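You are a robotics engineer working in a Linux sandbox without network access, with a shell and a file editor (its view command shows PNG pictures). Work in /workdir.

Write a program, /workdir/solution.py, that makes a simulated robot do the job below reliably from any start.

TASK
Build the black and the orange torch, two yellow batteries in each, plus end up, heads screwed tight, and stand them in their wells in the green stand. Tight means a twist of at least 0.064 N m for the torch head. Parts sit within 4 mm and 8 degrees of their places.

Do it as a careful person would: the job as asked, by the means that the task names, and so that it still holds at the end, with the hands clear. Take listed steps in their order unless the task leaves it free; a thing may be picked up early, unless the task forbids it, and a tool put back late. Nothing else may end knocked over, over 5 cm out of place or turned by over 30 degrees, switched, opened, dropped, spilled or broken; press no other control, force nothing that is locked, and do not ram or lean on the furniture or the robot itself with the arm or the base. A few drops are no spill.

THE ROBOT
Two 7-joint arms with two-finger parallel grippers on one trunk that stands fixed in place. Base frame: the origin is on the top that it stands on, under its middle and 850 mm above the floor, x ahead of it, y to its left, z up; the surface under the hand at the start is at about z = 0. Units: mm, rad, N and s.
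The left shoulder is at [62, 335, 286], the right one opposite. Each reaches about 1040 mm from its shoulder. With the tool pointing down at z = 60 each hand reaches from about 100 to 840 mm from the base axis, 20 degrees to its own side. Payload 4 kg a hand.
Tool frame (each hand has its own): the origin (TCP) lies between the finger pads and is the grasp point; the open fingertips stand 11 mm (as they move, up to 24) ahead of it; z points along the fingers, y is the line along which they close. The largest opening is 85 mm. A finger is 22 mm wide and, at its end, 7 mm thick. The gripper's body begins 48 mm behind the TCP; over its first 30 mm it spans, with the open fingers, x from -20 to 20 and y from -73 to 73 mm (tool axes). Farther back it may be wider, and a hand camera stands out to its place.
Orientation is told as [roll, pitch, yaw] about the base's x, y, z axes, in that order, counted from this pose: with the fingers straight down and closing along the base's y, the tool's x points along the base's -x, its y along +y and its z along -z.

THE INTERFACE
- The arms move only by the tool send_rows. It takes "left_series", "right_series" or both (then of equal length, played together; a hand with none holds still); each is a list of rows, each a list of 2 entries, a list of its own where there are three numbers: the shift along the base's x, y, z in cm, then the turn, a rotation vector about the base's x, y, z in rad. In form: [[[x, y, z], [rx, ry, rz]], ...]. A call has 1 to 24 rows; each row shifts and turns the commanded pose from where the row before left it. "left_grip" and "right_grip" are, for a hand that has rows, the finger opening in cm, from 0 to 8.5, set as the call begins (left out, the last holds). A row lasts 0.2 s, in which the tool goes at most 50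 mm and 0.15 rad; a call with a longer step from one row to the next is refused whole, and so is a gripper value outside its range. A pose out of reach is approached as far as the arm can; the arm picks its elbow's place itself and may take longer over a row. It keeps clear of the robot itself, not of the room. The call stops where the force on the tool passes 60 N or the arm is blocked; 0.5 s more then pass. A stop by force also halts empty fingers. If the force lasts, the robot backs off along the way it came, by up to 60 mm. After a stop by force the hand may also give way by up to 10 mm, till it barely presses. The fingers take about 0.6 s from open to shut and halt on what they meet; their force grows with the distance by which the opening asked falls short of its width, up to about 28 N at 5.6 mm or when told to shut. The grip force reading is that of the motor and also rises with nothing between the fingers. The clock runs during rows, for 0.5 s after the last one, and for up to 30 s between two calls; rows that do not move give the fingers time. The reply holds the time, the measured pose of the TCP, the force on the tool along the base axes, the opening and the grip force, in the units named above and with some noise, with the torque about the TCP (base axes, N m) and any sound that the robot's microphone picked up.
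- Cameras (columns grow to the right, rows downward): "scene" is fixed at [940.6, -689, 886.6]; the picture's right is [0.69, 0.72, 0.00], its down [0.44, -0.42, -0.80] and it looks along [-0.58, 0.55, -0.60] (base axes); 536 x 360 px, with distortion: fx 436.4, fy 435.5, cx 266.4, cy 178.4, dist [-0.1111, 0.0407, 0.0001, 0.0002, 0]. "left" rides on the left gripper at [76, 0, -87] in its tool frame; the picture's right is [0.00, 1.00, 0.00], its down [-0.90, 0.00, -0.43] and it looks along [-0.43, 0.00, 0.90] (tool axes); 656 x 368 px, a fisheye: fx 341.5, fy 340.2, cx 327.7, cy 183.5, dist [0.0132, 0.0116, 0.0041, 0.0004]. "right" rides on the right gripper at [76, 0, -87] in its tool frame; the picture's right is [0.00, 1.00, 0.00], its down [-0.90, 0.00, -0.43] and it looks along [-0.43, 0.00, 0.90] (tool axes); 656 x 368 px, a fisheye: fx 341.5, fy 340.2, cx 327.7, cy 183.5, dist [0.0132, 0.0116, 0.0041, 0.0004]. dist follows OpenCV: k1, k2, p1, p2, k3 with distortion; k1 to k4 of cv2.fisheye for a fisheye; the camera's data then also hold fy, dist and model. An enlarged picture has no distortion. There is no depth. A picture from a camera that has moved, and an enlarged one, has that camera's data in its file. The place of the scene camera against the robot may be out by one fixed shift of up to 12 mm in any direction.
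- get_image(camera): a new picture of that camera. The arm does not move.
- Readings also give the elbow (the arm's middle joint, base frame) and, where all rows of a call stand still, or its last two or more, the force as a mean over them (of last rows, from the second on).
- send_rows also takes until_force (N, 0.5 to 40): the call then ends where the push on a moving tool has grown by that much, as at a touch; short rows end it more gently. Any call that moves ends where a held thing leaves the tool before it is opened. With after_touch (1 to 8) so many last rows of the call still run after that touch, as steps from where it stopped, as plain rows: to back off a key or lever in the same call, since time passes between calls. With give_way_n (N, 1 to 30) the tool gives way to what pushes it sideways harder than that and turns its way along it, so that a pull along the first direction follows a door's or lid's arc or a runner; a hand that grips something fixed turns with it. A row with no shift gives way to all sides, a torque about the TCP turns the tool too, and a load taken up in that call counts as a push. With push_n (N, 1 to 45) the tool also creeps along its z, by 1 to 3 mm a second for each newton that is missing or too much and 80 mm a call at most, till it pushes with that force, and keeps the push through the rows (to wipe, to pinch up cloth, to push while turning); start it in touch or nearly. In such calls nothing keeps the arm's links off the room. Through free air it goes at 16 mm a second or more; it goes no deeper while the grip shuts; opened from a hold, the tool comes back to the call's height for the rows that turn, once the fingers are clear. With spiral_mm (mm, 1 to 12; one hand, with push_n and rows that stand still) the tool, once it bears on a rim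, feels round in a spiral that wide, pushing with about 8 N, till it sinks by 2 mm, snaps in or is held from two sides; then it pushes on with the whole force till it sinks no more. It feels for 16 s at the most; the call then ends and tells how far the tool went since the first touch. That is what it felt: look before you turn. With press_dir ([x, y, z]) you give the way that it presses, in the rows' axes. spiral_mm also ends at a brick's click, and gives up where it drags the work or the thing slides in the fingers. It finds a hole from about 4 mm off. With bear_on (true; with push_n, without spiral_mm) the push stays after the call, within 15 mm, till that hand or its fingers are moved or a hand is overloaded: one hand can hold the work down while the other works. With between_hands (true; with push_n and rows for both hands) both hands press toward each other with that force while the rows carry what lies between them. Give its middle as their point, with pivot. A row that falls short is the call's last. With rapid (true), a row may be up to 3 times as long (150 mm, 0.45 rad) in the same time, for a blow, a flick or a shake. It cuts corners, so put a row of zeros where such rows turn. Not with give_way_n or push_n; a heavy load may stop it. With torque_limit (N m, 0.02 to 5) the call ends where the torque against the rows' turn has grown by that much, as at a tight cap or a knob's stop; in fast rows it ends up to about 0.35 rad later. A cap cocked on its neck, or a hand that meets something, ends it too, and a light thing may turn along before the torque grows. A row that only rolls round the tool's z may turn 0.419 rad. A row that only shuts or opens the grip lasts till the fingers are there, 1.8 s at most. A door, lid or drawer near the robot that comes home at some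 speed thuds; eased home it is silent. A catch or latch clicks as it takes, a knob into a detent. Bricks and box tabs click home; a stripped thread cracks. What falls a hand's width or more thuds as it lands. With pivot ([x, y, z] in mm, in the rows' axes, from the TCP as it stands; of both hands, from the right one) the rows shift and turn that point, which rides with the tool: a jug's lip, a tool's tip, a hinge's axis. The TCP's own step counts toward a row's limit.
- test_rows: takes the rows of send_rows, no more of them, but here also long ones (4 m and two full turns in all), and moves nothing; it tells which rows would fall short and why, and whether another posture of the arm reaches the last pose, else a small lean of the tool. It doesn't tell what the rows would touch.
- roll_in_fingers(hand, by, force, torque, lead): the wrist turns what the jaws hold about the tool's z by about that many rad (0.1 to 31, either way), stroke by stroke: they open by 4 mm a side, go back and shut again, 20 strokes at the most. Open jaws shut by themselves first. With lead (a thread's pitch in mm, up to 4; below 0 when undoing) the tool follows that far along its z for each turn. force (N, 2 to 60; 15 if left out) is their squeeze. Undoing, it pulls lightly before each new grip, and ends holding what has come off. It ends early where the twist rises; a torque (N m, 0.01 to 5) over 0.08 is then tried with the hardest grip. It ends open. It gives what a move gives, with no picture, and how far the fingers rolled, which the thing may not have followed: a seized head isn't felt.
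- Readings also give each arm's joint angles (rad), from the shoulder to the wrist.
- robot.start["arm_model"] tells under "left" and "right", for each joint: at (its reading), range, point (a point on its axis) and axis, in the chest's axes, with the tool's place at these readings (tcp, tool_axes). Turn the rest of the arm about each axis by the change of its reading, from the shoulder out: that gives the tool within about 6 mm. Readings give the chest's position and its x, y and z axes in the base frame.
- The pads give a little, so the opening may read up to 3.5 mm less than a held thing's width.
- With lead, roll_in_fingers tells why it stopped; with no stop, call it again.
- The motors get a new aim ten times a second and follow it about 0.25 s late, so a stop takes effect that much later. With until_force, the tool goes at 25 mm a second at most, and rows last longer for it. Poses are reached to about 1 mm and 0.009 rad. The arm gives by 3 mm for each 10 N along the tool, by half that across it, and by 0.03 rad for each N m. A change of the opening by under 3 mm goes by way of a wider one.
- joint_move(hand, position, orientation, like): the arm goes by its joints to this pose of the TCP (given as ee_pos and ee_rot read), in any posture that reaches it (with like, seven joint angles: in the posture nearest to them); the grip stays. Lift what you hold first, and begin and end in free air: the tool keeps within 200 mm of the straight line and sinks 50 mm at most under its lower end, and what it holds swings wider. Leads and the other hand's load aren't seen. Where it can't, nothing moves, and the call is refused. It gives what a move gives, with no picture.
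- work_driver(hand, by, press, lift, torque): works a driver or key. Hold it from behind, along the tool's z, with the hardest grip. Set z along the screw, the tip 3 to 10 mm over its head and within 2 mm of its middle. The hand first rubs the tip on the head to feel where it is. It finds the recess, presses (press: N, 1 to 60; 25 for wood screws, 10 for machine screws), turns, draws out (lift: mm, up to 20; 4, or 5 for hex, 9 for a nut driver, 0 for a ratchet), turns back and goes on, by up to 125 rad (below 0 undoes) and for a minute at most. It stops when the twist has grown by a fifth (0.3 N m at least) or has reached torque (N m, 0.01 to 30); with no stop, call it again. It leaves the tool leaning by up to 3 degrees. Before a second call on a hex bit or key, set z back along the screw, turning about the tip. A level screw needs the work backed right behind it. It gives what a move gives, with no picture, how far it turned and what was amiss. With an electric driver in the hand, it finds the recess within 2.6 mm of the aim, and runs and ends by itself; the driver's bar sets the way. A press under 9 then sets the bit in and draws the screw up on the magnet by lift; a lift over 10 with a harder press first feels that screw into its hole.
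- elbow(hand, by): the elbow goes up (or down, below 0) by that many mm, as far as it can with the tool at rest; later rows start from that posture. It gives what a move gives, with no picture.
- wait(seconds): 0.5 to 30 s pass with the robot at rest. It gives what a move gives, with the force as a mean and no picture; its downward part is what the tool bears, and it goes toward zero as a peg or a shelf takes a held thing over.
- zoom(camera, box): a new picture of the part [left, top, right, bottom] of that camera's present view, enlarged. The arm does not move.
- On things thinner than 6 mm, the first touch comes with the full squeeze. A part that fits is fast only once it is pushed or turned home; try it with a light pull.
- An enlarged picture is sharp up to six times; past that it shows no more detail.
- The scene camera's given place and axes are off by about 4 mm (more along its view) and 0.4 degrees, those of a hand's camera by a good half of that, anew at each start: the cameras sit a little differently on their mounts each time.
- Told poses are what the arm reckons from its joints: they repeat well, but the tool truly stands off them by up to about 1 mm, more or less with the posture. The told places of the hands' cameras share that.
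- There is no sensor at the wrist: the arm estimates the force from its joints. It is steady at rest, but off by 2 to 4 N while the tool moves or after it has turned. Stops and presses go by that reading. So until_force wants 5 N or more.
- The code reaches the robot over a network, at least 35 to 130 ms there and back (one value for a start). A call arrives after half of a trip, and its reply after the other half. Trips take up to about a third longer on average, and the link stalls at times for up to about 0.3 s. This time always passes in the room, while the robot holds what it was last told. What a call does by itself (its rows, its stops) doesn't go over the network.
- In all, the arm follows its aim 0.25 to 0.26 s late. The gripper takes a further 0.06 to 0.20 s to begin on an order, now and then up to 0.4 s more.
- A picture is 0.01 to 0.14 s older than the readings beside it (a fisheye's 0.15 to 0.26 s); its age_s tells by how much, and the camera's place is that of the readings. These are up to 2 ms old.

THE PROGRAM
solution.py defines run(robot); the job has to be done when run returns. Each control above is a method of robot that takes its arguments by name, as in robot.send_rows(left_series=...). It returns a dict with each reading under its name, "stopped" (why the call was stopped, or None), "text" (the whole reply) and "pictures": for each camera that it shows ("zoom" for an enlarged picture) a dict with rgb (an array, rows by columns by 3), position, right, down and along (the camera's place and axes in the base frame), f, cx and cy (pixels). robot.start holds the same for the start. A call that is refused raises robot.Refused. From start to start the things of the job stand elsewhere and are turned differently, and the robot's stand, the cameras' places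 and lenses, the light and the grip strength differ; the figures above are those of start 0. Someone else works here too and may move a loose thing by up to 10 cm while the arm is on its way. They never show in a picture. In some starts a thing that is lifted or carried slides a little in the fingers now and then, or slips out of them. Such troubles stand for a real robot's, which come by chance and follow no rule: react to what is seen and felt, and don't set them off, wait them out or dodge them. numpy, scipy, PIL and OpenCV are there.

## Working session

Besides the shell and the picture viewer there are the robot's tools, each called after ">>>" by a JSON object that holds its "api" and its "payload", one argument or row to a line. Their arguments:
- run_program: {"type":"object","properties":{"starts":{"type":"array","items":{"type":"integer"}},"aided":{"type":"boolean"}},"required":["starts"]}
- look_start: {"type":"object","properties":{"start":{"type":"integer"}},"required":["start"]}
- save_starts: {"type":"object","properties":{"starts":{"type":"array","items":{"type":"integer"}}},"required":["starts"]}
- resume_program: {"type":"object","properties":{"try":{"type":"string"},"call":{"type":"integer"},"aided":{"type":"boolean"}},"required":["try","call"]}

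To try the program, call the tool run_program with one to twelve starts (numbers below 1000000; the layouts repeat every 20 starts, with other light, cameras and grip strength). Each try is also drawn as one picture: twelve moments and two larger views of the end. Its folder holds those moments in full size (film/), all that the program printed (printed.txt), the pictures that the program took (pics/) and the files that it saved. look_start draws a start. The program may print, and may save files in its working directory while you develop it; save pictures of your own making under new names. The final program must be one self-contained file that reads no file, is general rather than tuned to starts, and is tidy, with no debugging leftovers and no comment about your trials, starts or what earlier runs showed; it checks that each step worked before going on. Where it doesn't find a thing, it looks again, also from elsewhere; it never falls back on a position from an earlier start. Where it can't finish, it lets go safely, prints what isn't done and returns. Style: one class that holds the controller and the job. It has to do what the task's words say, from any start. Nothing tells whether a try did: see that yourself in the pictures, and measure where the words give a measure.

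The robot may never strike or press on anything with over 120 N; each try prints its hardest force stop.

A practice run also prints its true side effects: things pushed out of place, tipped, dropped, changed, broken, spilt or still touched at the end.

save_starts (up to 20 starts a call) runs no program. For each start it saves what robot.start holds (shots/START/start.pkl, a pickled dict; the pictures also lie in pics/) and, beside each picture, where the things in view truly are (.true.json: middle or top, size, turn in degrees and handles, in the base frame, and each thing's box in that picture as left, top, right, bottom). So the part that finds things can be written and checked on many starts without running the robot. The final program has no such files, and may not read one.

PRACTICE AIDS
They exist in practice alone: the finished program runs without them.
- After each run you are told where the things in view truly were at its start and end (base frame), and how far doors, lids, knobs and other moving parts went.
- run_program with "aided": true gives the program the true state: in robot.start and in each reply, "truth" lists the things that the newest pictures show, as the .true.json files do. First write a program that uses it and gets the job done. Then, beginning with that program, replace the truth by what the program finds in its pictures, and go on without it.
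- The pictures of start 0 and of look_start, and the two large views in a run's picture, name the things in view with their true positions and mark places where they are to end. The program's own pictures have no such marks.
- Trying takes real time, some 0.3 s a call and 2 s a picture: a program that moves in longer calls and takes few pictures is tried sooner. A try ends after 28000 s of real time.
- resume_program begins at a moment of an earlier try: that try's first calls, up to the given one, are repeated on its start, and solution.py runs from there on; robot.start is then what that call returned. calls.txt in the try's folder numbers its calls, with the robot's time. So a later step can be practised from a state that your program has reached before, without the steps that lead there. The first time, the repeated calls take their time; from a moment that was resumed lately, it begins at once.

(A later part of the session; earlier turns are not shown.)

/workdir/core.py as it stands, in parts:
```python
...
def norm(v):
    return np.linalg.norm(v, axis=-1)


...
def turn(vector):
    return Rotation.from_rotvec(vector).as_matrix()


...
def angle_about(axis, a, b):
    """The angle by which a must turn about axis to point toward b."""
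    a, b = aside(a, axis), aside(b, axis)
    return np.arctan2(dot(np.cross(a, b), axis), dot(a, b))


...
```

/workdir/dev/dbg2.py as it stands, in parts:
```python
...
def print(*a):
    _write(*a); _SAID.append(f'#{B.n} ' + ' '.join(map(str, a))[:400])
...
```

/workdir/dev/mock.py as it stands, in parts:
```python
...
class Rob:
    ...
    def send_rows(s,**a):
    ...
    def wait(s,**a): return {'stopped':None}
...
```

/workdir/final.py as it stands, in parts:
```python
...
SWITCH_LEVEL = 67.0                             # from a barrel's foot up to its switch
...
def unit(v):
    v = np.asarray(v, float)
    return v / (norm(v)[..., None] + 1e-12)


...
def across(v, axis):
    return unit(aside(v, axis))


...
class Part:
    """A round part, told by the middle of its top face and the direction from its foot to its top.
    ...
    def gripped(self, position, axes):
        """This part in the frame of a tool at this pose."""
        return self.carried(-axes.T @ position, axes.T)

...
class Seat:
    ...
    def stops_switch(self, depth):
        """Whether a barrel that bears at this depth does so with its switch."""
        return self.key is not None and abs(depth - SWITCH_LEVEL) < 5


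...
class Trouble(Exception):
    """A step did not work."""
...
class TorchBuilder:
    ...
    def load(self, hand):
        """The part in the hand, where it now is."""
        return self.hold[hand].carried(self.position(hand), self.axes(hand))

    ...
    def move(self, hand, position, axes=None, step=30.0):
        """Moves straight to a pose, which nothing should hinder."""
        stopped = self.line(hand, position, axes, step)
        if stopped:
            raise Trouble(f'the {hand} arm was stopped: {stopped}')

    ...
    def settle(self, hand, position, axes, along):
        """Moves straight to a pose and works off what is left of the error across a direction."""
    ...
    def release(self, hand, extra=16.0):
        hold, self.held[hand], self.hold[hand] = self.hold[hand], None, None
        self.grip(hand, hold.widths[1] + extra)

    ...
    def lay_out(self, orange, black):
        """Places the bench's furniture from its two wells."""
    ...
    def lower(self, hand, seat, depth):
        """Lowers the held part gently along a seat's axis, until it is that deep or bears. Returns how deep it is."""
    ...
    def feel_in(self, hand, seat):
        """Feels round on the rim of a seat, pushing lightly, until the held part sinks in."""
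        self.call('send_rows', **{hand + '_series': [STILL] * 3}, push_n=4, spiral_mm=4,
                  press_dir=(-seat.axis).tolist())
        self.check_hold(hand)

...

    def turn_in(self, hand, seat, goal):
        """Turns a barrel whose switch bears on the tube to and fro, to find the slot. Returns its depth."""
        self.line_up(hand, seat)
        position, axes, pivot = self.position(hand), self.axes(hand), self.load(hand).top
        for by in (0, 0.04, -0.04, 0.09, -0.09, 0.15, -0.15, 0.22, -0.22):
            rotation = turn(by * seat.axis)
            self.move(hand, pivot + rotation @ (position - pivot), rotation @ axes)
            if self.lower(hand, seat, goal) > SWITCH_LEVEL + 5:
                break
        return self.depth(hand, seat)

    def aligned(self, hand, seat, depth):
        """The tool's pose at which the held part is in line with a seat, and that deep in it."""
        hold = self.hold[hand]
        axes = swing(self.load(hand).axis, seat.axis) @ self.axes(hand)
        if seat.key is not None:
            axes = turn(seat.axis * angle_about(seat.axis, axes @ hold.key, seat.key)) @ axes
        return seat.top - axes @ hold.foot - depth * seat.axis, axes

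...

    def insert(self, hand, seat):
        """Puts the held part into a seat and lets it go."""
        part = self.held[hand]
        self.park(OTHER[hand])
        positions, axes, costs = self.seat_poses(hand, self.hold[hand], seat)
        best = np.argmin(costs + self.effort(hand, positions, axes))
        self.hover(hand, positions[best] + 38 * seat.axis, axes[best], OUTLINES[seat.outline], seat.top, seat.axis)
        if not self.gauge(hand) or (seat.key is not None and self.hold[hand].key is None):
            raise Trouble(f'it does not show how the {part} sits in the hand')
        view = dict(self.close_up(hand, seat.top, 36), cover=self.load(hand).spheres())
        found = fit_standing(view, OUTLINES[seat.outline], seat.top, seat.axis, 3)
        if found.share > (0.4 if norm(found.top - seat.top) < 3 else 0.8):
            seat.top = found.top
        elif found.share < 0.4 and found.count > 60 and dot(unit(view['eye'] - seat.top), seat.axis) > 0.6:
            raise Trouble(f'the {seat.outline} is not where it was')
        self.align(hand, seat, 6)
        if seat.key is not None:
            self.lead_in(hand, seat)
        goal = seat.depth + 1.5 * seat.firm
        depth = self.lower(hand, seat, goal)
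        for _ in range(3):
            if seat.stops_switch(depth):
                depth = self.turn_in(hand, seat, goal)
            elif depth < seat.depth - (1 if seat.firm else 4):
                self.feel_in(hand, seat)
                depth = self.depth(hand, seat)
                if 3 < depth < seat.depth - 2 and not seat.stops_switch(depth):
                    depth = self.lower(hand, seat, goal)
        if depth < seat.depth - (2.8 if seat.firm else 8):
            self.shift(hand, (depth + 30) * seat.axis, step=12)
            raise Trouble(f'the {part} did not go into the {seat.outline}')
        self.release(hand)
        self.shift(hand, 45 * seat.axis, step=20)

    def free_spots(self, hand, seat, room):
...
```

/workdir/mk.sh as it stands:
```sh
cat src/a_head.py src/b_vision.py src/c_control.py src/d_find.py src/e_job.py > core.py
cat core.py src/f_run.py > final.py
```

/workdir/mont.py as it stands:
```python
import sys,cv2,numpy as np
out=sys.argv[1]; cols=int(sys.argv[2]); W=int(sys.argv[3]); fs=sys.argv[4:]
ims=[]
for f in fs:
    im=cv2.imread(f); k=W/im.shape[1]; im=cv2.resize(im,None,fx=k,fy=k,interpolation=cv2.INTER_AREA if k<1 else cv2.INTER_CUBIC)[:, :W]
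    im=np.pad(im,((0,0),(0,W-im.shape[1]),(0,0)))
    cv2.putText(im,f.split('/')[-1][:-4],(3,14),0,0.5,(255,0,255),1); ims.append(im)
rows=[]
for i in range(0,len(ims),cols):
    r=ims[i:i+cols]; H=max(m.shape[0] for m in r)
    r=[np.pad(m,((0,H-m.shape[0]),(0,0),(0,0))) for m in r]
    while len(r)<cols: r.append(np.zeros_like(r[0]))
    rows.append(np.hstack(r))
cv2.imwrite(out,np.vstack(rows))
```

```bash
cd /workdir && ls dev; cat mkdev.sh; ls runs/044_start180/pics | grep png | awk 'NR>=58 && NR<=72' | tr '\n' ' '; cd runs/044_start180/pics; python3 ../../../mont.py /workdir/v/m180.png 4 400 225_zoom.png 229_zoom.png 239_zoom.png 240_zoom.png 249_zoom.png 261_zoom.png 265_zoom.png 276_zoom.png; sed -n 1,120p ../../../src/c_control.py
```

```text
cal.py
cal2.py
cb.py
cf.py
core_old.py
dbg.py
dbg2.py
drops.py
e1.py
e2.py
e3.py
e4.py
e5.py
e6.py
e7.py
e8.py
ed.py
ex.py
fi.py
g1.py
g2.py
g3.py
g4.py
gauges.pkl
ins.py
lib.py
mc1.py
mc2.py
mg.py
ml.py
mock.py
mock2.py
mock3.py
off.py
ortho.py
p131.py
r0.py
r1.py
r2.py
r3.py
r4.py
r5.py
r6.py
rect.py
reg.pkl
reg1.py
reg2.py
rim.py
s131.pkl
s131.py
s169.pkl
s169.py
sv.py
syn.py
t1.py
t10.py
t11.py
t12.py
t13.py
t14.py
t15.py
t16.py
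t17.py
t18.py
t19.py
t2.py
t3.py
t4.py
t5.py
t6.py
t7.py
t8.py
t9.py
tri.py
tri1.py
u131.py
u132.py
u133.py
u134.py
u135.py
u136.py
u137.py
u138.py
u139.py
u140.py
u141.py
u142.py
u143.py
u144.py
u145.py
wire.py
sh mk.sh; cat core.py dev/dbg2.py dev/${1:-r0}.py > solution.py; python3 -c "import solution"
225_zoom.png 229_zoom.png 239_zoom.png 240_zoom.png 249_zoom.png 261_zoom.png 265_zoom.png 276_zoom.png 277_zoom.png 285_zoom.png 296_zoom.png 310_zoom.png 311_left.png 312_zoom.png 313_zoom.png class TorchBuilder:
    """The controller of both arms, and the job."""

    def __init__(self, robot):
        self.robot = robot
        self.state = robot.start
        self.held = dict.fromkeys(HANDS)        # the part in each hand
        self.hold = dict.fromkeys(HANDS)        # and how it sits there, in the tool frame
        self.taken_by = {}                      # the grasp by which it was picked up
        self.parked = set()
        self.parts = []
        self.vain_eyes = []                     # camera places from which a close look did not show its part
        self.random = np.random.default_rng(0)
        self.boxes = MAST
        self.wells, self.tube, self.nest = {}, None, None
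        self.shoulder, self.roll_sign, self.camera = {}, {}, {}
        for hand in HANDS:
            model = robot.start['arm_model'][hand]
            joints, tcp = np.array(model['point']), np.array(model['tcp'])
            self.shoulder[hand] = joints[0] * [1, 1, 0] + robot.start['chest position']
            self.links = norm(np.array([joints[3] - joints[1], joints[5] - joints[3], tcp - joints[5]]))
            self.roll_sign[hand] = np.sign(np.dot(model['axis'][6], tcp - joints[5]))
            view, tool = self.make_view('scene', robot.start['pictures'][hand]), self.axes(hand)
            self.camera[hand] = dict(view, eye=(view['eye'] - self.position(hand)) @ tool, axes=tool.T @ view['axes'])
        self.camera['scene'] = self.make_view('scene', robot.start['pictures']['scene'])

    # Readings

    def call(self, control, **arguments):
        try:
            reply = getattr(self.robot, control)(**arguments)
        except self.robot.Refused as refusal:
            raise Trouble(f'{control} was refused: {refusal}') from None
        self.state = {**self.state, **reply}
        return reply

    def position(self, hand):
        return np.array(self.state[hand + '_ee_pos'], float)

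    def axes(self, hand):
        return Rotation.from_euler('xyz', self.state[hand + '_ee_rot']).as_matrix() @ TOOL_DOWN

    def opening(self, hand):
        return self.state[hand + '_grip_width']

    def load(self, hand):
        """The part in the hand, where it now is."""
        return self.hold[hand].carried(self.position(hand), self.axes(hand))

    def by_top(self, hand):
        hold = self.hold[hand]
        return norm(hold.top) < norm(hold.foot) and not hold.by_ends

    def holder(self, part):
        return next((hand for hand in HANDS if self.held[hand] is part), None)

    # Pictures

    def lens_at(self, hand, position, axes):
        """What the hand's camera would be at this pose of the tool, on which it rides."""
        mount = self.camera[hand]
        return dict(mount, tcp=position, tool=axes, opening=self.opening(hand), eye=position + axes @ mount['eye'],
                    axes=axes @ mount['axes'])

    def lens(self, camera):
        if camera in HANDS:
            return self.lens_at(camera, self.position(camera), self.axes(camera))
        return self.camera[camera]

    def make_view(self, camera, picture):
        view = dict(picture, planes=colour_planes(picture['rgb']))
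        if camera in HANDS:
            lens = self.lens(camera)
            return dict(view, **{name: lens[name] for name in ('tcp', 'tool', 'opening', 'eye', 'axes')})
        axes = Rotation.from_matrix(np.column_stack([picture[k] for k in ('right', 'down', 'along')])).as_matrix()
        return dict(view, eye=np.array(picture['position'], float), axes=axes)

    def picture(self, camera):
        return self.make_view(camera, self.call('get_image', camera=camera)['pictures'][camera])

    def close_up(self, camera, points, margin):
        """An enlarged picture of what lies within margin (mm) of the points."""
        lens, points = self.lens(camera), np.reshape(points, (-1, 3))
        size = np.array(lens['rgb'].shape[1::-1])
        pixels, spare = project(lens, points), margin * pixels_per_mm(lens, points)[:, None]
        low, high = np.clip([(pixels - spare).min(axis=0), (pixels + spare).max(axis=0)], 0, size)
        half = np.clip(max(high - low) / 2, size[0] / 12, size[1] / 2 - 1)
        middle = np.clip((low + high) / 2, half, size - half - 1)
        box = [int(v) for v in (*(middle - half), *(middle + half))]
        return self.make_view(camera, self.call('zoom', camera=camera, box=box)['pictures']['zoom'])

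    # Reach and clearance

    def posture(self, hand, position, along):
        """Elbow, wrist and forearm direction, elbow up, for TCP positions and tool directions."""
        upper, fore, tool = self.links
        wrist = position - tool * along
        span = wrist - self.shoulder[hand]
        length = norm(span)[..., None]
        ahead = (upper ** 2 - fore ** 2 + length ** 2) / (2 * length)
        rise = np.sqrt(np.maximum(upper ** 2 - ahead ** 2, 0))
        elbow = self.shoulder[hand] + ahead * unit(span) + rise * across(UP, unit(span))
        return elbow, wrist, unit(wrist - elbow)

    def roll(self, hand, position, axes):
        """The angle of the last joint at this pose; it is zero where the camera faces away from the arm."""
        along = axes[..., 2]
        return angle_about(along, self.posture(hand, position, along)[2], axes[..., 0])

    def present_roll(self, hand):
        roll = self.roll(hand, self.position(hand), self.axes(hand))
        joint = self.roll_sign[hand] * self.state[hand + '_joint angles'][6]
        return roll + 2 * np.pi * np.round((joint - roll) / (2 * np.pi))

    def rolled(self, hand, position, along, roll):
        """The tool's axes for a direction and an angle of the last joint."""
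        zero = across(self.posture(hand, position, along)[2], along)
        roll = np.asarray(roll)[..., None]
        return frame(along, np.cos(roll) * zero + np.sin(roll) * np.cross(along, zero))
```

View /workdir/v/m180.png

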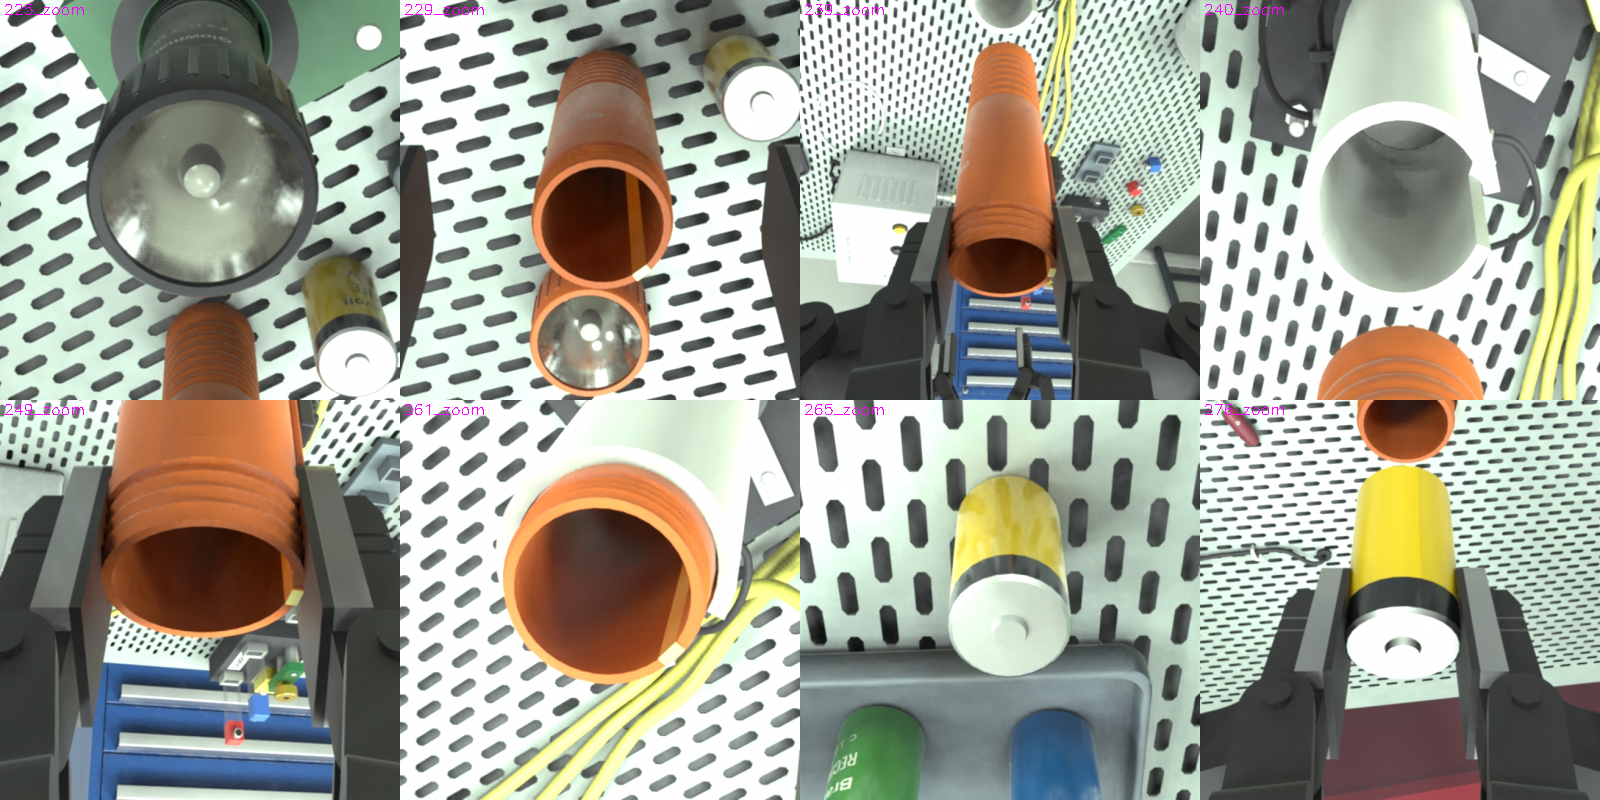

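```bash
cd /workdir && cat > solution.py <<'EOF'
def run(robot):
    s = robot.start
    for k in ('clock', 'left_ee_pos', 'left_ee_rot', 'left_wrist_force', 'left_moment', 'left_grip_width', 'stopped'):
        print(k, s.get(k))
    print(s.get('text', '')[:700])
    r = robot.wait(seconds=0.5)
    print(r['left_ee_pos'], r['left_wrist_force'], r['left_moment'])
EOF
grep -n "def stops_switch" -B14 -A6 src/b_vision.py src/a_head.py src/c_control.py src/d_find.py | cut -d- -f2- | head -60; grep -n "def find_tab" -A32 src/*.py | cut -d- -f3-; grep -n "def line\b\|def line(" -A32 src/c_control.py | cut -d- -f2-; grep -n "def settle" -A22 src/c_control.py | cut -d- -f2-
```

```text
417-@dataclass
418-class Seat:
419-    """Where a part is to go: a mouth with its outline (None for the bare bench), and how deep the foot goes in.
420-
421-    In a firm seat the part comes to bear; in another it is let go as far down as the fingers can take it.
422-    key is the direction in which a barrel's switch has to point.
423-    """
424-    outline: str
425-    top: np.ndarray
426-    axis: np.ndarray
427-    depth: float
428-    firm: bool
429-    key: np.ndarray = None
430-
src/b_vision.py:431:    def stops_switch(self, depth):
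432-        """Whether a barrel that bears at this depth does so with its switch."""
433-        return self.key is not None and abs(depth - SWITCH_LEVEL) < 5
434-
435-
436-@dataclass
437-class Grasp:
src/b_vision.py:287:def find_tab(view, barrel):
    """The direction of the brass tab on a barrel's rim, which lies over its switch; None if it does not show."""
    if dot(unit(view['eye'] - barrel.top), barrel.axis) < 0.25:
        return None
    directions = around(barrel.axis, 360)
    points = barrel.top + np.array([14.3, 14.8, 15.3])[:, None, None] * directions
    plane = view['planes'][LIGHT] if barrel.colour == 'black' else -view['planes'][ORANGE]
    arcs = (np.arange(360)[:, None] + np.arange(-16, 17)) % 360
    values = sample(plane, project(view, points)).min(axis=0)[arcs]
    heights = np.minimum(np.mean(values[:, 9:14] - values[:, :5], axis=1),
                         np.mean(values[:, -14:-9] - values[:, -5:], axis=1))
    heights[hidden(view, points[0])[arcs].mean(axis=1) > 0.2] = 0
    peak = np.argmax(heights)
    if heights[peak] < 0.05:
        return None
    profile = values[peak] - np.linspace(values[peak, :3].mean(), values[peak, -3:].mean(), 33)
    return unit(np.clip(profile / np.median(profile[10:-10]) - 0.3, 0, 0.4) @ directions[arcs[peak]])


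# The things of the job

@dataclass(eq=False)
class Part:
    """A round part, told by the middle of its top face and the direction from its foot to its top.

    top is None while its place is not known; it is then sought from `near` on, until a close look shows it. key is
    the direction of a barrel's switch, sunk how deep the part sits in something, turned how far a head has been
    screwed on, and missed where a close look did not show the part. vain_axes are the tool's axes in grasps that
    came to nothing.
    """
    colour: str
    kind: str
    top: np.ndarray = None
209:    def line(self, hand, position, axes=None, step=30.0, **options):
        """Moves straight to a pose. Returns why the robot stopped, or None."""
        start, begin = self.position(hand), self.axes(hand)
        rotation = np.zeros(3) if axes is None else Rotation.from_matrix(axes @ begin.T).as_rotvec()
        count = int(max(norm(position - start) / step, norm(rotation) / 0.12)) + 1
        shares = np.arange(1, count + 1)[:, None] / count
        return self.play(hand, start + shares * (position - start), turn(shares * rotation) @ begin, **options)

    def move(self, hand, position, axes=None, step=30.0):
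        """Moves straight to a pose, which nothing should hinder."""
        stopped = self.line(hand, position, axes, step)
        if stopped:
            raise Trouble(f'the {hand} arm was stopped: {stopped}')

    def shift(self, hand, by, step=30.0):
        self.move(hand, self.position(hand) + by, step=step)

    def settle(self, hand, position, axes, along):
        """Moves straight to a pose and works off what is left of the error across a direction."""
        self.move(hand, position, axes)
        for _ in range(2):
            miss = aside(position - self.position(hand), along)
            if norm(miss) < 0.45 and angle(self.axes(hand)[:, 2], axes[:, 2]) < 0.007:
                break
            self.move(hand, self.position(hand) + 0.7 * miss, axes)

    def grip(self, hand, opening):
        if abs(opening - self.opening(hand)) > 2:
            self.call('send_rows', **{hand + '_series': [STILL], hand + '_grip': min(opening, 85.0) / 10})

    def release(self, hand, extra=16.0):
        hold, self.held[hand], self.hold[hand] = self.hold[hand], None, None
        self.grip(hand, hold.widths[1] + extra)
226:    def settle(self, hand, position, axes, along):
        """Moves straight to a pose and works off what is left of the error across a direction."""
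        self.move(hand, position, axes)
        for _ in range(2):
            miss = aside(position - self.position(hand), along)
            if norm(miss) < 0.45 and angle(self.axes(hand)[:, 2], axes[:, 2]) < 0.007:
                break
            self.move(hand, self.position(hand) + 0.7 * miss, axes)

    def grip(self, hand, opening):
        if abs(opening - self.opening(hand)) > 2:
            self.call('send_rows', **{hand + '_series': [STILL], hand + '_grip': min(opening, 85.0) / 10})

    def release(self, hand, extra=16.0):
        hold, self.held[hand], self.hold[hand] = self.hold[hand], None, None
        self.grip(hand, hold.widths[1] + extra)

    def check_hold(self, hand):
        """Raises if what the hand held has left it."""
        part = self.held[hand]
        if part and (self.opening(hand) < min(self.hold[hand].widths[0], 33) - 7
                     or 'left the tool' in str(self.state['stopped'])):
            middle = self.load(hand).middle
```

>>> {"api": "resume_program", "payload": {
  "try": "runs/044_start180",
  "call": 219
}}

```text
start 180: the program ran to its end; ended at 351 s after 1 calls; force stops 0; side effects: tw barrel is still touched; picture: runs/045_start180/film.png
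truly, at the start (base frame, mm): torch barrel middle [338.0, 270.0, 162.0], turned -81.0 degrees; long life battery middle [493.0, 229.0, 25.0], turned -31.0 degrees; long life battery middle [284.0, -174.0, 25.0], turned -2.0 degrees; torch barrel middle [287.0, -124.0, 61.0], turned -67.0 degrees; long life battery middle [71.0, -133.0, 25.0], turned 52.0 degrees; long life battery middle [157.0, 161.0, 25.0], turned 106.0 degrees; torch head middle [323.0, 177.0, 51.0], turned -90.0 degrees; torch head middle [207.0, -97.0, 15.0], turned -87.0 degrees; inspection lamp switch middle [475.0, -98.0, 441.0], turned to -18.0 degrees (shut -18.0, open 18.0); black torch switch middle [320.0, 265.0, 181.0], slid to -0.0 (shut 0.0, open 7.0); optical fibre middle [372.0, 274.0, 97.0]; optical fibre middle [309.0, 309.0, 106.0]; sprung fixture plate middle [324.0, 245.0, 57.0], slid to -0.0 (shut 0.0, open 4.0); torch head middle [500.0, -308.0, 135.0], turned -82.0 degrees; limit switch roller lever middle [293.0, 115.0, 26.0], turned to -0.0 degrees (shut 0.0, open 9.0); torch head middle [500.0, -373.0, 135.0], turned -102.0 degrees
truly, at the end (base frame, mm): torch barrel middle [395.0, -183.0, 67.0], turned -105.0 degrees; long life battery middle [396.0, -183.0, 47.0], turned -64.0 degrees; long life battery middle [284.0, -174.0, 25.0], turned -2.0 degrees; torch barrel middle [342.0, 263.0, 217.0], turned -79.0 degrees; long life battery middle [71.0, -133.0, 25.0], turned 52.0 degrees; long life battery middle [396.0, -183.0, 97.0], turned 135.0 degrees; torch head middle [396.0, -183.0, 133.0], turned -146.0 degrees; torch head middle [207.0, -97.0, 15.0], turned -87.0 degrees; orange torch switch middle [325.0, 257.0, 235.0], slid to -0.0 (shut 0.0, open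 7.0); optical fibre middle [372.0, 274.0, 97.0]; optical fibre middle [309.0, 309.0, 106.0]; sprung fixture plate middle [324.0, 245.0, 57.0], slid to -0.0 (shut 0.0, open 4.0); limit switch roller lever middle [293.0, 115.0, 26.0], turned to -0.0 degrees (shut 0.0, open 9.0); optical fibre middle [350.0, 48.0, 60.0]; banana plug middle [448.0, 159.0, 6.0], turned -62.0 degrees; acrylic post middle [95.0, 566.0, 39.0], turned -90.0 degrees
truly, parts that move: inspection lamp switch turns from -18 (shut) to 18 (open) degrees: -18 at the start, -18 to -18 on the way, -18 at the end; black torch switch slides from 0 (shut) to 7 (open) mm: -0 at the start, -0 to -0 on the way, -0 at the end; sprung fixture plate slides from 0 (shut) to 4 (open) mm: -0 at the start, -0 to -0 on the way, -0 at the end; limit switch roller lever turns from 0 (shut) to 9 (open) degrees: -0 at the start, -0 to -0 on the way, -0 at the end; blue torch switch slides from 0 (shut) to 7 (open) mm: 0 at the start, 0 to 0 on the way, 0 at the end; red torch switch slides from 0 (shut) to 7 (open) mm: 0 at the start, 0 to 0 on the way, 0 at the end; tester contact slider slides from 0 (shut) to 30 (open) mm: 30 at the start, 30 to 30 on the way, 30 at the end; battery test button slides from 0 (shut) to 3 (open) mm: -0 at the start, -0 to -0 on the way, -0 at the end
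clock 349.8
left_ee_pos [280.4, 579.9, 299.0]
left_ee_rot [0.004, -0.002, 1.986]
left_wrist_force [-0.7, -1.7, 1.8]
left_moment [0.16, -0.1, -0.14]
left_grip_width 64.4
stopped stopped in row 4 (right hand): the force on the tool changed by as much as was asked; the commanded pose now lies on the row's line, as far along as the tool got
clock: 349.8
left_ee_pos: [280.4, 579.9, 299.0]
left_ee_rot: [0.004, -0.002, 1.986]
left_wrist_force: [-0.7, -1.7, 1.8]
left_moment: [0.16, -0.1, -0.14]
left_grip_width: 64.4
left_grasp_force: 0.0
left_joint angles: [-0.593, 0.077, 0.279, 1.808, -0.017, 1.262, 2.032]
left_elbow: [85.0, 353.8, 704.9]
right_ee_pos: [347.2, 255.6, 279.7]
right_ee_rot: [0.018, -0.396, 1.979]
right_wrist_force: [0.1, 1.5, 1.8]
right_moment: [0.03, 0.16, 0.11]
right_grip_width: 32.0
right_grasp_force: 35.9
right_joint angles: [0.967, 0.71, 0.037, 0.988, -0.389, 1.272, -2.018]
right_elbow: [220.1, -107.1, 605.1]
right joints allow a turn about the tool's z of: [1.222, -5.585]
chest position: [0.2, 0.0, 285.8]
chest
[280.4, 579.9, 299.0] [-0.6, -1.4, 2.2] [0.12, -0.06, -0.15]
```

```bash
cd /workdir && cat > solution.py <<'EOF'
import numpy as np
def run(robot):
    st = dict(robot.start)
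    ax = np.array([0.07, -0.12, 0.99]); ax /= np.linalg.norm(ax)
    key = np.array([-0.98, -0.2, 0.04]); side = np.cross(ax, key)
    p0 = np.array(st['right_ee_pos'])
    def pos(): return np.array(st['right_ee_pos'])
    def line(p, step, **o):
        d = p - pos(); n = int(np.linalg.norm(d) / step) + 1
        r = robot.send_rows(right_series=[[(d / n / 10).tolist(), [0, 0, 0]]] * n, **o)
        st.update(r)
        e = pos() - p0
        return 'depth %.1f key %.1f side %.1f F %s %s' % (52.5 - e @ ax, e @ key, e @ side, r['right_wrist_force'], 'STOP' if r['stopped'] else '')
    for name, off in (('none', 0 * key), ('-key1.2', -1.2 * key), ('none', 0 * key), ('+key1.2', 1.2 * key), ('+side', 1.2 * side), ('-side', -1.2 * side), ('-key2.5', -2.5 * key), ('+key2.5', 2.5 * key), ('none', 0 * key)):
        a = line(p0 + off + 5 * ax, 30)
        b = line(p0 + off - 8 * ax, 2, until_force=5)
        print(name, '|', a, '|', b)
    print(line(p0 - 1.2 * key + 5 * ax, 30))
    print(line(p0 - 1.2 * key - 30 * ax, 2, until_force=5))
    print(line(p0 - 1.2 * key - 30 * ax, 2, until_force=5))
EOF
```

```text
(no output)
```

>>> {"api": "resume_program", "payload": {
  "try": "runs/044_start180",
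  "call": 219
}}

```text
start 180: the program ran to its end; ended at 377 s after 21 calls; force stops 0; side effects: tw barrel is still touched; picture: runs/046_start180/film.png
truly, at the start (base frame, mm): torch barrel middle [338.0, 270.0, 162.0], turned -81.0 degrees; long life battery middle [493.0, 229.0, 25.0], turned -31.0 degrees; long life battery middle [284.0, -174.0, 25.0], turned -2.0 degrees; torch barrel middle [287.0, -124.0, 61.0], turned -67.0 degrees; long life battery middle [71.0, -133.0, 25.0], turned 52.0 degrees; long life battery middle [157.0, 161.0, 25.0], turned 106.0 degrees; torch head middle [323.0, 177.0, 51.0], turned -90.0 degrees; torch head middle [207.0, -97.0, 15.0], turned -87.0 degrees; inspection lamp switch middle [475.0, -98.0, 441.0], turned to -18.0 degrees (shut -18.0, open 18.0); black torch switch middle [320.0, 265.0, 181.0], slid to -0.0 (shut 0.0, open 7.0); optical fibre middle [372.0, 274.0, 97.0]; optical fibre middle [309.0, 309.0, 106.0]; sprung fixture plate middle [324.0, 245.0, 57.0], slid to -0.0 (shut 0.0, open 4.0); torch head middle [500.0, -308.0, 135.0], turned -82.0 degrees; limit switch roller lever middle [293.0, 115.0, 26.0], turned to -0.0 degrees (shut 0.0, open 9.0); torch head middle [500.0, -373.0, 135.0], turned -102.0 degrees
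truly, at the end (base frame, mm): torch barrel middle [395.0, -183.0, 67.0], turned -105.0 degrees; long life battery middle [284.0, -174.0, 25.0], turned -2.0 degrees; torch barrel middle [343.0, 263.0, 221.0], turned -79.0 degrees; long life battery middle [71.0, -133.0, 25.0], turned 52.0 degrees; torch head middle [396.0, -183.0, 133.0], turned -146.0 degrees; torch head middle [207.0, -97.0, 15.0], turned -87.0 degrees; orange torch switch middle [326.0, 257.0, 239.0], slid to -0.0 (shut 0.0, open 7.0); optical fibre middle [372.0, 274.0, 97.0]; optical fibre middle [309.0, 309.0, 106.0]; sprung fixture plate middle [324.0, 245.0, 57.0], slid to -0.0 (shut 0.0, open 4.0); limit switch roller lever middle [293.0, 115.0, 26.0], turned to -0.0 degrees (shut 0.0, open 9.0); optical fibre middle [350.0, 48.0, 60.0]; banana plug middle [448.0, 159.0, 6.0], turned -62.0 degrees; acrylic post middle [95.0, 566.0, 39.0], turned -90.0 degrees; acrylic post middle [95.0, 614.0, 39.0], turned -90.0 degrees; post holder middle [95.0, 590.0, 10.0], turned -90.0 degrees
truly, parts that move: inspection lamp switch turns from -18 (shut) to 18 (open) degrees: -18 at the start, -18 to -18 on the way, -18 at the end; black torch switch slides from 0 (shut) to 7 (open) mm: -0 at the start, -0 to -0 on the way, -0 at the end; sprung fixture plate slides from 0 (shut) to 4 (open) mm: -0 at the start, -0 to -0 on the way, -0 at the end; limit switch roller lever turns from 0 (shut) to 9 (open) degrees: -0 at the start, -0 to -0 on the way, -0 at the end; orange torch switch slides from 0 (shut) to 7 (open) mm: -0 at the start, -0 to -0 on the way, -0 at the end
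none | depth 51.2 key 0.5 side -0.2 F [-0.1, 3.1, -0.9]  | depth 52.8 key 0.0 side -0.4 F [-1.2, 0.6, 2.4] STOP
-key1.2 | depth 46.5 key -0.6 side 0.2 F [-1.6, 2.4, 2.5]  | depth 49.1 key -0.8 side 0.1 F [-0.2, -0.2, 0.1] STOP
none | depth 47.1 key -0.5 side 0.0 F [-0.7, 0.3, -1.4]  | depth 49.2 key -0.3 side -0.0 F [-0.5, 1.7, 0.0] STOP
+key1.2 | depth 46.8 key 0.4 side 0.2 F [0.2, 2.9, -0.2]  | depth 57.7 key 1.3 side 0.2 F [0.5, 4.9, -0.9] STOP
+side | depth 48.5 key 0.7 side 0.8 F [-0.6, 4.9, -0.9]  | depth 59.3 key 0.2 side 0.5 F [-0.5, 2.9, 1.8] 
-side | depth 48.2 key 0.1 side 0.3 F [0.0, 2.8, 0.2]  | depth 49.4 key -0.2 side -0.2 F [-0.1, 1.3, 0.5] STOP
-key2.5 | depth 48.2 key -1.2 side 0.1 F [-2.4, 1.7, 0.1]  | depth 48.6 key -1.2 side -0.2 F [-2.5, 1.4, 0.5] STOP
+key2.5 | depth 47.6 key 0.1 side -0.1 F [-1.3, 1.5, -1.2]  | depth 58.2 key 1.5 side 0.3 F [1.1, 3.4, 3.2] 
none | depth 49.5 key 1.3 side 0.2 F [-0.6, 1.9, 0.9]  | depth 60.5 key 0.3 side 0.1 F [-0.9, 0.8, 0.8] 
depth 47.2 key -0.4 side 0.2 F [-1.3, 2.9, -1.0] 
depth 48.8 key -0.8 side -0.2 F [-0.4, 0.6, 1.9] STOP
depth 48.9 key -0.6 side -0.1 F [-1.1, 0.3, 1.7] STOP
```

```bash
cd /workdir && cp -r src src_bak10 && python3 - <<'EOF'
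p='src/e_job.py'
s=open(p).read()
old=s[s.index("        goal = seat.depth + 1.5 * seat.firm\n"):s.index("        self.release(hand)\n        self.shift(hand, 45 * seat.axis, step=20)\n")]
s=s.replace(old,"        self.sink(hand, seat)\n")
new='''    def sink(self, hand, seat):
        """Takes the held part all the way into a seat. A barrel is never pushed till its switch has passed the rim."""
        goal = seat.depth + 1.5 * seat.firm
        depth = self.lower(hand, seat, goal)
        for _ in range(3 if seat.key is None else 5):
            if seat.stops_switch(depth):
                depth = self.turn_in(hand, seat, goal)
            elif seat.key is not None and depth < SWITCH_LEVEL:
                depth = self.ease_in(hand, seat, goal)
            elif depth < seat.depth - (1 if seat.firm else 4):
                self.feel_in(hand, seat)
                depth = self.depth(hand, seat)
                if 3 < depth < seat.depth - 2:
                    depth = self.lower(hand, seat, goal)
        if depth < seat.depth - (2.8 if seat.firm else 8):
            self.shift(hand, (depth + 30) * seat.axis, step=12)
            raise Trouble(f'the {self.held[hand]} did not go into the {seat.outline}')

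    def insert(self, hand, seat):
'''
s=s.replace("    def insert(self, hand, seat):\n",new)
ease='''    def ease_in(self, hand, seat, goal):
        """Tries a barrel that sticks short of its switch a little to each side, gently. Returns its depth."""
        stuck, beside = self.depth(hand, seat), np.cross(seat.axis, seat.key)
        position, axes = self.aligned(hand, seat, stuck - 5)
        for shift in np.kron([[1.8], [3.0]], [seat.key, beside, -seat.key, -beside]):
            self.move(hand, position + shift, axes)
            if self.lower(hand, seat, goal) > min(stuck + 5, SWITCH_LEVEL - 4):
                break
        return self.depth(hand, seat)

    def turn_in(self, hand, seat, goal):
'''
s=s.replace("    def turn_in(self, hand, seat, goal):\n",ease)
open(p,'w').write(s)
EOF
sh mk.sh; diff final.py final_042.py; awk 'length>120' final.py; ls shots | tr '\n' ' '; cat dev/s169.py | head -30; sed -n 1,40p dev/dbg2.py; grep -n "def gripped" -A14 src/b_vision.py
```

```text
1716,1725d1715
<     def ease_in(self, hand, seat, goal):
<         """Tries a barrel that sticks short of its switch a little to each side, gently. Returns its depth."""
<         stuck, beside = self.depth(hand, seat), np.cross(seat.axis, seat.key)
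<         position, axes = self.aligned(hand, seat, stuck - 5)
<         for shift in np.kron([[1.8], [3.0]], [seat.key, beside, -seat.key, -beside]):
<             self.move(hand, position + shift, axes)
<             if self.lower(hand, seat, goal) > min(stuck + 5, SWITCH_LEVEL - 4):
<                 break
<         return self.depth(hand, seat)
< 
1750,1767d1739
<     def sink(self, hand, seat):
<         """Takes the held part all the way into a seat. A barrel is never pushed till its switch has passed the rim."""
<         goal = seat.depth + 1.5 * seat.firm
<         depth = self.lower(hand, seat, goal)
<         for _ in range(3 if seat.key is None else 5):
<             if seat.stops_switch(depth):
<                 depth = self.turn_in(hand, seat, goal)
<             elif seat.key is not None and depth < SWITCH_LEVEL:
<                 depth = self.ease_in(hand, seat, goal)
<             elif depth < seat.depth - (1 if seat.firm else 4):
<                 self.feel_in(hand, seat)
<                 depth = self.depth(hand, seat)
<                 if 3 < depth < seat.depth - 2:
<                     depth = self.lower(hand, seat, goal)
<         if depth < seat.depth - (2.8 if seat.firm else 8):
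<             self.shift(hand, (depth + 30) * seat.axis, step=12)
<             raise Trouble(f'the {self.held[hand]} did not go into the {seat.outline}')
< 
1786c1758,1770
<         self.sink(hand, seat)
---
>         goal = seat.depth + 1.5 * seat.firm
>         depth = self.lower(hand, seat, goal)
>         for _ in range(3):
>             if seat.stops_switch(depth):
>                 depth = self.turn_in(hand, seat, goal)
>             elif depth < seat.depth - (1 if seat.firm else 4):
>                 self.feel_in(hand, seat)
>                 depth = self.depth(hand, seat)
>                 if 3 < depth < seat.depth - 2 and not seat.stops_switch(depth):
>                     depth = self.lower(hand, seat, goal)
>         if depth < seat.depth - (2.8 if seat.firm else 8):
>             self.shift(hand, (depth + 30) * seat.axis, step=12)
>             raise Trouble(f'the {part} did not go into the {seat.outline}')
0 1 10 11 12 13 131 14 15 16 169 17 18 19 2 3 4 5 6 7 8 9 import sys; sys.path.insert(0,'/workdir'); sys.path.insert(0,'/workdir/dev')
from p131 import *
from t2 import load
import core, os
RUN='039_start169'
class R: start=pickle.load(open('/workdir/shots/169/start.pkl','rb'))
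def build():
    b=TorchBuilder(R)
    b.lay_out(np.array([395.3,-167.5,40.]),np.array([395.3,-83.5,40.]))
    raw=dict(b.camera)
    def seen(n,hand,opening=85.):
        v=pic(RUN,n); m=b.camera[hand]
        ax=Rotation.from_matrix(v['axes']).as_matrix(); tool=ax@raw[hand]['axes'].T; tcp=v['eye']-tool@raw[hand]['eye']
        return dict(v,tool=tool,tcp=tcp,opening=opening,eye=tcp+tool@m['eye'],axes=tool@m['axes'])
    for hand,name,top,axis,ns in (('right','orange well',b.wells['orange'].top,UP,[37,40,45,50,52]),('left','black rim',b.tube.top+14*b.tube.axis,b.tube.axis,[60,65,68,72,74])):
        views,tops=[],[]
        for n in ns:
            v=seen(n,hand); f=fit_standing(v,OUTLINES[name],top,axis,16,doubt=5)
            if f.share>.4: views.append(v); tops.append(f.top)
        f=fit_mount(views,tops,OUTLINES[name],axis)
        if __name__=='__main__': print(hand,len(views),f.share,f.top,f.mount)
        b.camera[hand]=remounted(dict(b.camera[hand],tool=np.eye(3)),f.mount)
    b.tube.top,b.tube.axis=f.top-14*f.axis,f.axis
    b.parts=[Part('yellow','battery',near=f.top.copy()),Part('yellow','battery',np.array([267,-40,50.])),Part('orange','barrel',f.top,f.axis,sunk=TUBE_DEPTH),Part('orange','head',np.array([146,-41,30.])),Part('black','torch',np.array([396,-83,148.]),sunk=34.)]
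    b.parked={'right'}
    return b,seen
if __name__=='__main__':
    b,seen=build()
    class P(pickle.Pickler):
        def persistent_id(self,o): return o.__name__ if o is Part or o is Seat or o is Grasp else None


# ---- development only ----
import pickle, time as _time, traceback, os
np.set_printoptions(precision=2, suppress=True, linewidth=200)
B = None
class _P(pickle.Pickler):
    def persistent_id(self, o): return o.__name__ if o is Part or o is Seat or o is Grasp else None
class _U(pickle.Unpickler):
    def persistent_load(self, n): return globals()[n]
_print = print; _LOG = []; _SAID = []
def _write(*a):
    if not _LOG: _LOG.append(open('log.txt', 'w'))
    _print(*a, file=_LOG[0], flush=True)
def print(*a):
    _write(*a); _SAID.append(f'#{B.n} ' + ' '.join(map(str, a))[:400])
def log(*a):
    _write(f'#{B.n} t{B.state.get("clock", 0):.0f}', *a)
def draw(view, outline, top, axis, im=None, col=(255, 0, 255)):
    im = view['rgb'].copy() if im is None else im
    for p in contour_in(view, outline, top, axis)[1]:
        cv2.circle(im, (int(p[0] * 16), int(p[1] * 16)), 16, col, -1, cv2.LINE_AA, 4)
    return im
_fit = fit; FITS = []
def fit(views, outline, top, axis, *a, **k):
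    f = _fit(views, outline, top, axis, *a, **k)
    name = next(n for n, o in OUTLINES.items() if o is outline)
    if not B.quiet or f.share > .45:
        log(f'      fit {name} top {f.top} axis {f.axis.round(3)} share {f.share:.2f} n {f.count}')
        B.k += 1; FITS.append((B.n, name, f.top, f.axis, f.share, len(views)))
        im = draw(views[0], outline, f.top, f.axis)
        cv2.putText(im, f'{B.n} {name} {f.share:.2f}', (5, 25), 0, .8, (255, 0, 0), 2)
        cv2.imwrite(f'f{B.n:03d}_{B.k:03d}.jpg', im[..., ::-1])
    return f
class Dev(TorchBuilder):
    n = 0; k = 0; quiet = False; verbose = True; nest_level = 0
    def call(self, control, **a):
        self.n += 1
        try:
            r = super().call(control, **a)
406:    def gripped(self, position, axes):
407-        """This part in the frame of a tool at this pose."""
408-        return self.carried(-axes.T @ position, axes.T)
409-
410-    def tool_poses(self, top, axis, keys):
411-        """Tool poses that bring this part, told in the tool frame, to top and axis, turned toward each of keys."""
412-        key = square_to(self.axis)[0] if self.key is None else self.key
413-        axes = frame(axis, keys) @ frame(self.axis, key).T
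414-        return top - axes @ self.top, axes
415-
416-
417-@dataclass
418-class Seat:
419-    """Where a part is to go: a mouth with its outline (None for the bare bench), and how deep the foot goes in.
420-
```

>>> {"api": "save_starts", "payload": {
  "starts": [180]
}}

```text
shots/180: start.pkl, pics/000_scene.true.json, pics/000_right.true.json, pics/000_left.true.json
```

```bash
cd /workdir && grep -v "^def run\|TorchBuilder(robot).work" final.py > solution.py && cat >> solution.py <<'EOF'
def run(robot):
    import pickle
    class R: start = pickle.load(open('/workdir/shots/180/start.pkl', 'rb'))
    class D(TorchBuilder):
        def call(self, control, **a):
            r = super().call(control, **a)
            if self.held['right']:
                e = self.load('right').top - self.tube.top
                print(control, [k for k in a if 'series' not in k], 'depth %.1f key %.1f side %.1f' % (self.depth('right', self.tube), e @ key, e @ np.cross(ax, key)), r.get('right_wrist_force'), bool(r.get('stopped')))
            return r
    b = D(R); b.robot = robot; b.state = {**b.state, **robot.start}
    b.lay_out(np.array([395.0, -267.5, 40.]), np.array([395.0, -183.5, 40.]))
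    ax = unit([0.07, -0.12, 0.99]); key = across(np.array([-0.98, -0.2, 0.04]), ax)
    top = np.array([342, 263, 217.]) + 61 * ax
    b.tube.axis, b.tube.top, b.tube.key = ax, top - (122 - 52.5) * ax, key
    part = Part('orange', 'barrel', top, ax, key=key)
    b.parts = [part]
    b.held['right'], b.hold['right'] = part, part.gripped(b.position('right'), b.axes('right'))
    b.settle('right', b.position('right') + 7 * ax - 0.6 * key, b.axes('right'), ax)
    b.sink('right', b.tube)
    b.release('right')
    b.shift('right', 45 * ax, step=20)
EOF
python3 -c "import solution"
```

```text
(no output)
```

>>> {"api": "resume_program", "payload": {
  "try": "runs/044_start180",
  "call": 219
}}

```text
start 180: the program ran to its end; ended at 399 s after 36 calls; force stops 0; side effects: none; picture: runs/048_start180/film.png
truly, at the start (base frame, mm): torch barrel middle [338.0, 270.0, 162.0], turned -81.0 degrees; long life battery middle [493.0, 229.0, 25.0], turned -31.0 degrees; long life battery middle [284.0, -174.0, 25.0], turned -2.0 degrees; torch barrel middle [287.0, -124.0, 61.0], turned -67.0 degrees; long life battery middle [71.0, -133.0, 25.0], turned 52.0 degrees; long life battery middle [157.0, 161.0, 25.0], turned 106.0 degrees; torch head middle [323.0, 177.0, 51.0], turned -90.0 degrees; torch head middle [207.0, -97.0, 15.0], turned -87.0 degrees; inspection lamp switch middle [475.0, -98.0, 441.0], turned to -18.0 degrees (shut -18.0, open 18.0); black torch switch middle [320.0, 265.0, 181.0], slid to -0.0 (shut 0.0, open 7.0); optical fibre middle [372.0, 274.0, 97.0]; optical fibre middle [309.0, 309.0, 106.0]; sprung fixture plate middle [324.0, 245.0, 57.0], slid to -0.0 (shut 0.0, open 4.0); torch head middle [500.0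, -308.0, 135.0], turned -82.0 degrees; limit switch roller lever middle [293.0, 115.0, 26.0], turned to -0.0 degrees (shut 0.0, open 9.0); torch head middle [500.0, -373.0, 135.0], turned -102.0 degrees
truly, at the end (base frame, mm): torch barrel middle [395.0, -183.0, 67.0], turned -105.0 degrees; long life battery middle [284.0, -174.0, 25.0], turned -2.0 degrees; torch barrel middle [338.0, 270.0, 163.0], turned -86.0 degrees; long life battery middle [71.0, -133.0, 25.0], turned 52.0 degrees; torch head middle [396.0, -183.0, 133.0], turned -146.0 degrees; torch head middle [207.0, -97.0, 15.0], turned -87.0 degrees; orange torch switch middle [320.0, 267.0, 182.0], slid to -0.0 (shut 0.0, open 7.0); optical fibre middle [372.0, 274.0, 97.0]; optical fibre middle [309.0, 309.0, 106.0]; sprung fixture plate middle [324.0, 245.0, 57.0], slid to -0.0 (shut 0.0, open 4.0); limit switch roller lever middle [293.0, 115.0, 26.0], turned to -0.0 degrees (shut 0.0, open 9.0); optical fibre middle [350.0, 48.0, 60.0]; banana plug middle [448.0, 159.0, 6.0], turned -62.0 degrees; acrylic post middle [95.0, 566.0, 39.0], turned -90.0 degrees; acrylic post middle [95.0, 614.0, 39.0], turned -90.0 degrees; post holder middle [95.0, 590.0, 10.0], turned -90.0 degrees
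truly, parts that move: inspection lamp switch turns from -18 (shut) to 18 (open) degrees: -18 at the start, -18 to -18 on the way, -18 at the end; black torch switch slides from 0 (shut) to 7 (open) mm: -0 at the start, -0 to -0 on the way, -0 at the end; sprung fixture plate slides from 0 (shut) to 4 (open) mm: -0 at the start, -0 to -0 on the way, -0 at the end; limit switch roller lever turns from 0 (shut) to 9 (open) degrees: -0 at the start, -0 to -0 on the way, -0 at the end; orange torch switch slides from 0 (shut) to 7 (open) mm: -0 at the start, -0 to -0 on the way, -0 at the end
send_rows [] depth 46.2 key -0.3 side -0.3 [0.1, 2.2, -1.8] False
send_rows ['until_force'] depth 48.8 key -0.7 side -0.2 [-0.8, 0.4, 2.1] True
send_rows ['until_force'] depth 52.8 key -0.2 side -0.0 [-0.5, -0.1, 2.2] True
send_rows ['until_force'] depth 52.8 key -0.2 side -0.1 [-0.1, -0.2, 1.0] True
send_rows ['until_force'] depth 52.8 key -0.1 side -0.2 [0.3, 0.5, 1.9] True
send_rows [] depth 49.9 key 0.8 side 0.1 [1.3, 4.0, -1.3] False
send_rows ['until_force'] depth 64.0 key 0.9 side 0.3 [1.2, 4.4, 0.3] True
send_rows ['until_force'] depth 67.6 key 0.5 side 0.3 [-1.1, -1.2, 0.2] True
send_rows ['until_force'] depth 67.6 key 0.7 side 0.3 [0.3, 0.4, 1.7] True
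send_rows ['until_force'] depth 67.6 key 0.9 side 0.1 [0.4, 3.2, 2.9] True
zoom ['camera', 'box'] depth 67.6 key 0.9 side 0.1 None False
send_rows [] depth 65.5 key 0.1 side 0.2 [-0.4, 3.8, -0.8] False
send_rows [] depth 65.4 key 0.2 side 0.3 [0.1, 4.1, -0.8] False
send_rows ['until_force'] depth 67.9 key 0.0 side 0.5 [-0.5, -0.4, 1.1] True
send_rows ['until_force'] depth 67.9 key -0.1 side 0.5 [-0.4, 0.3, 1.7] True
send_rows ['until_force'] depth 67.9 key -0.2 side 0.5 [0.5, 0.9, 2.2] True
send_rows [] depth 65.5 key 0.8 side 0.4 [0.5, -0.3, 1.5] False
send_rows ['until_force'] depth 67.7 key 0.4 side 0.1 [-0.4, -0.4, 0.5] True
send_rows ['until_force'] depth 67.7 key 0.4 side 0.1 [1.2, 0.5, 2.4] True
send_rows ['until_force'] depth 67.7 key 0.4 side 0.2 [-0.5, 1.2, 2.1] True
send_rows [] depth 67.3 key 0.5 side 0.7 [-0.3, 4.0, -1.7] False
send_rows ['until_force'] depth 67.7 key 0.2 side 0.5 [0.0, 0.7, 1.3] True
send_rows [] depth 65.5 key 0.4 side 0.6 [-1.4, 0.7, -1.1] False
send_rows ['until_force'] depth 67.7 key 0.0 side 0.6 [-0.4, -0.5, 1.0] True
send_rows ['until_force'] depth 67.6 key -0.1 side 0.6 [0.0, 0.0, 0.6] True
send_rows ['until_force'] depth 67.7 key -0.1 side 0.5 [0.2, 0.1, 0.9] True
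send_rows [] depth 65.8 key 0.5 side -0.1 [0.7, 0.2, -0.2] False
send_rows ['until_force'] depth 67.5 key -0.1 side 0.0 [-1.0, 0.4, 1.6] True
send_rows ['until_force'] depth 67.5 key -0.1 side 0.0 [0.5, 0.7, 1.6] True
send_rows ['until_force'] depth 67.6 key -0.2 side 0.0 [0.9, 0.3, 2.4] True
send_rows [] depth 66.7 key -0.2 side 0.3 [1.5, 0.8, -2.0] False
send_rows ['until_force'] depth 67.8 key 0.5 side 0.5 [-0.2, -0.1, 0.9] True
send_rows [] depth 65.0 key -0.2 side 0.6 [-0.9, 1.1, -0.9] False
send_rows ['until_force'] depth 95.6 key -0.1 side 0.0 [0.4, 1.4, 0.6] False
```

```bash
cd /workdir && python3 - <<'EOF'
s=open('solution.py').read()
s=s.replace("            if self.held['right']:\n","            if False:\n")
s=s[:s.index("    b.release('right')")]+'''    def tell(n):
        r = robot.get_image(camera='right'); r2 = robot.get_image(camera='scene')
        t = r['truth'] + r2['truth'] if isinstance(r['truth'], list) else [r['truth'], r2['truth']]
        print(n, 'tool turn %.1f' % np.degrees(angle_about(ax, key, b.load('right').key)), b.state['right_moment'], [x for x in t if 'barrel' in str(x)[:60] and x.get('middle', [0,0,0])[2] > 120][:1])
    b.shift('right', 12 * ax)
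    tell('in')
    p, a, pivot = b.position('right'), b.axes('right'), b.load('right').top
    for by in (0.06, 0.12, 0.18, 0.24, 0, -0.06, -0.12, -0.18):
        R_ = turn(by * ax)
        b.move('right', pivot + R_ @ (p - pivot), R_ @ a)
        tell(by)
'''
open('solution.py','w').write(s)
EOF
python3 -c "import solution"; head -c 600 shots/180/pics/000_left.true.json
```

```text
{"time_s": 0.0, "things": [{"name": "torch barrel", "centre": [338.0, 270.0, 162.0], "size": [33.0, 34.0, 122.0], "yaw": -81.0, "tilt": 8, "foot_top_z": [99.0, 226.0], "box": [459, 85, 505, 145]}, {"name": "long life battery", "centre": [493.0, 229.0, 25.0], "size": [26.0, 26.0, 50.0], "yaw": -31.0, "tilt": 0, "foot_top_z": [0.0, 50.0], "box": [379, 170, 403, 200]}, {"name": "long life battery", "centre": [284.0, -174.0, 25.0], "size": [26.0, 26.0, 50.0], "yaw": -2.0, "tilt": 0, "foot_top_z": [0.0, 50.0]}, {"name": "torch barrel", "centre": [287.0, -124.0, 61.0], "size": [33.0, 34.0, 122.0], "
```

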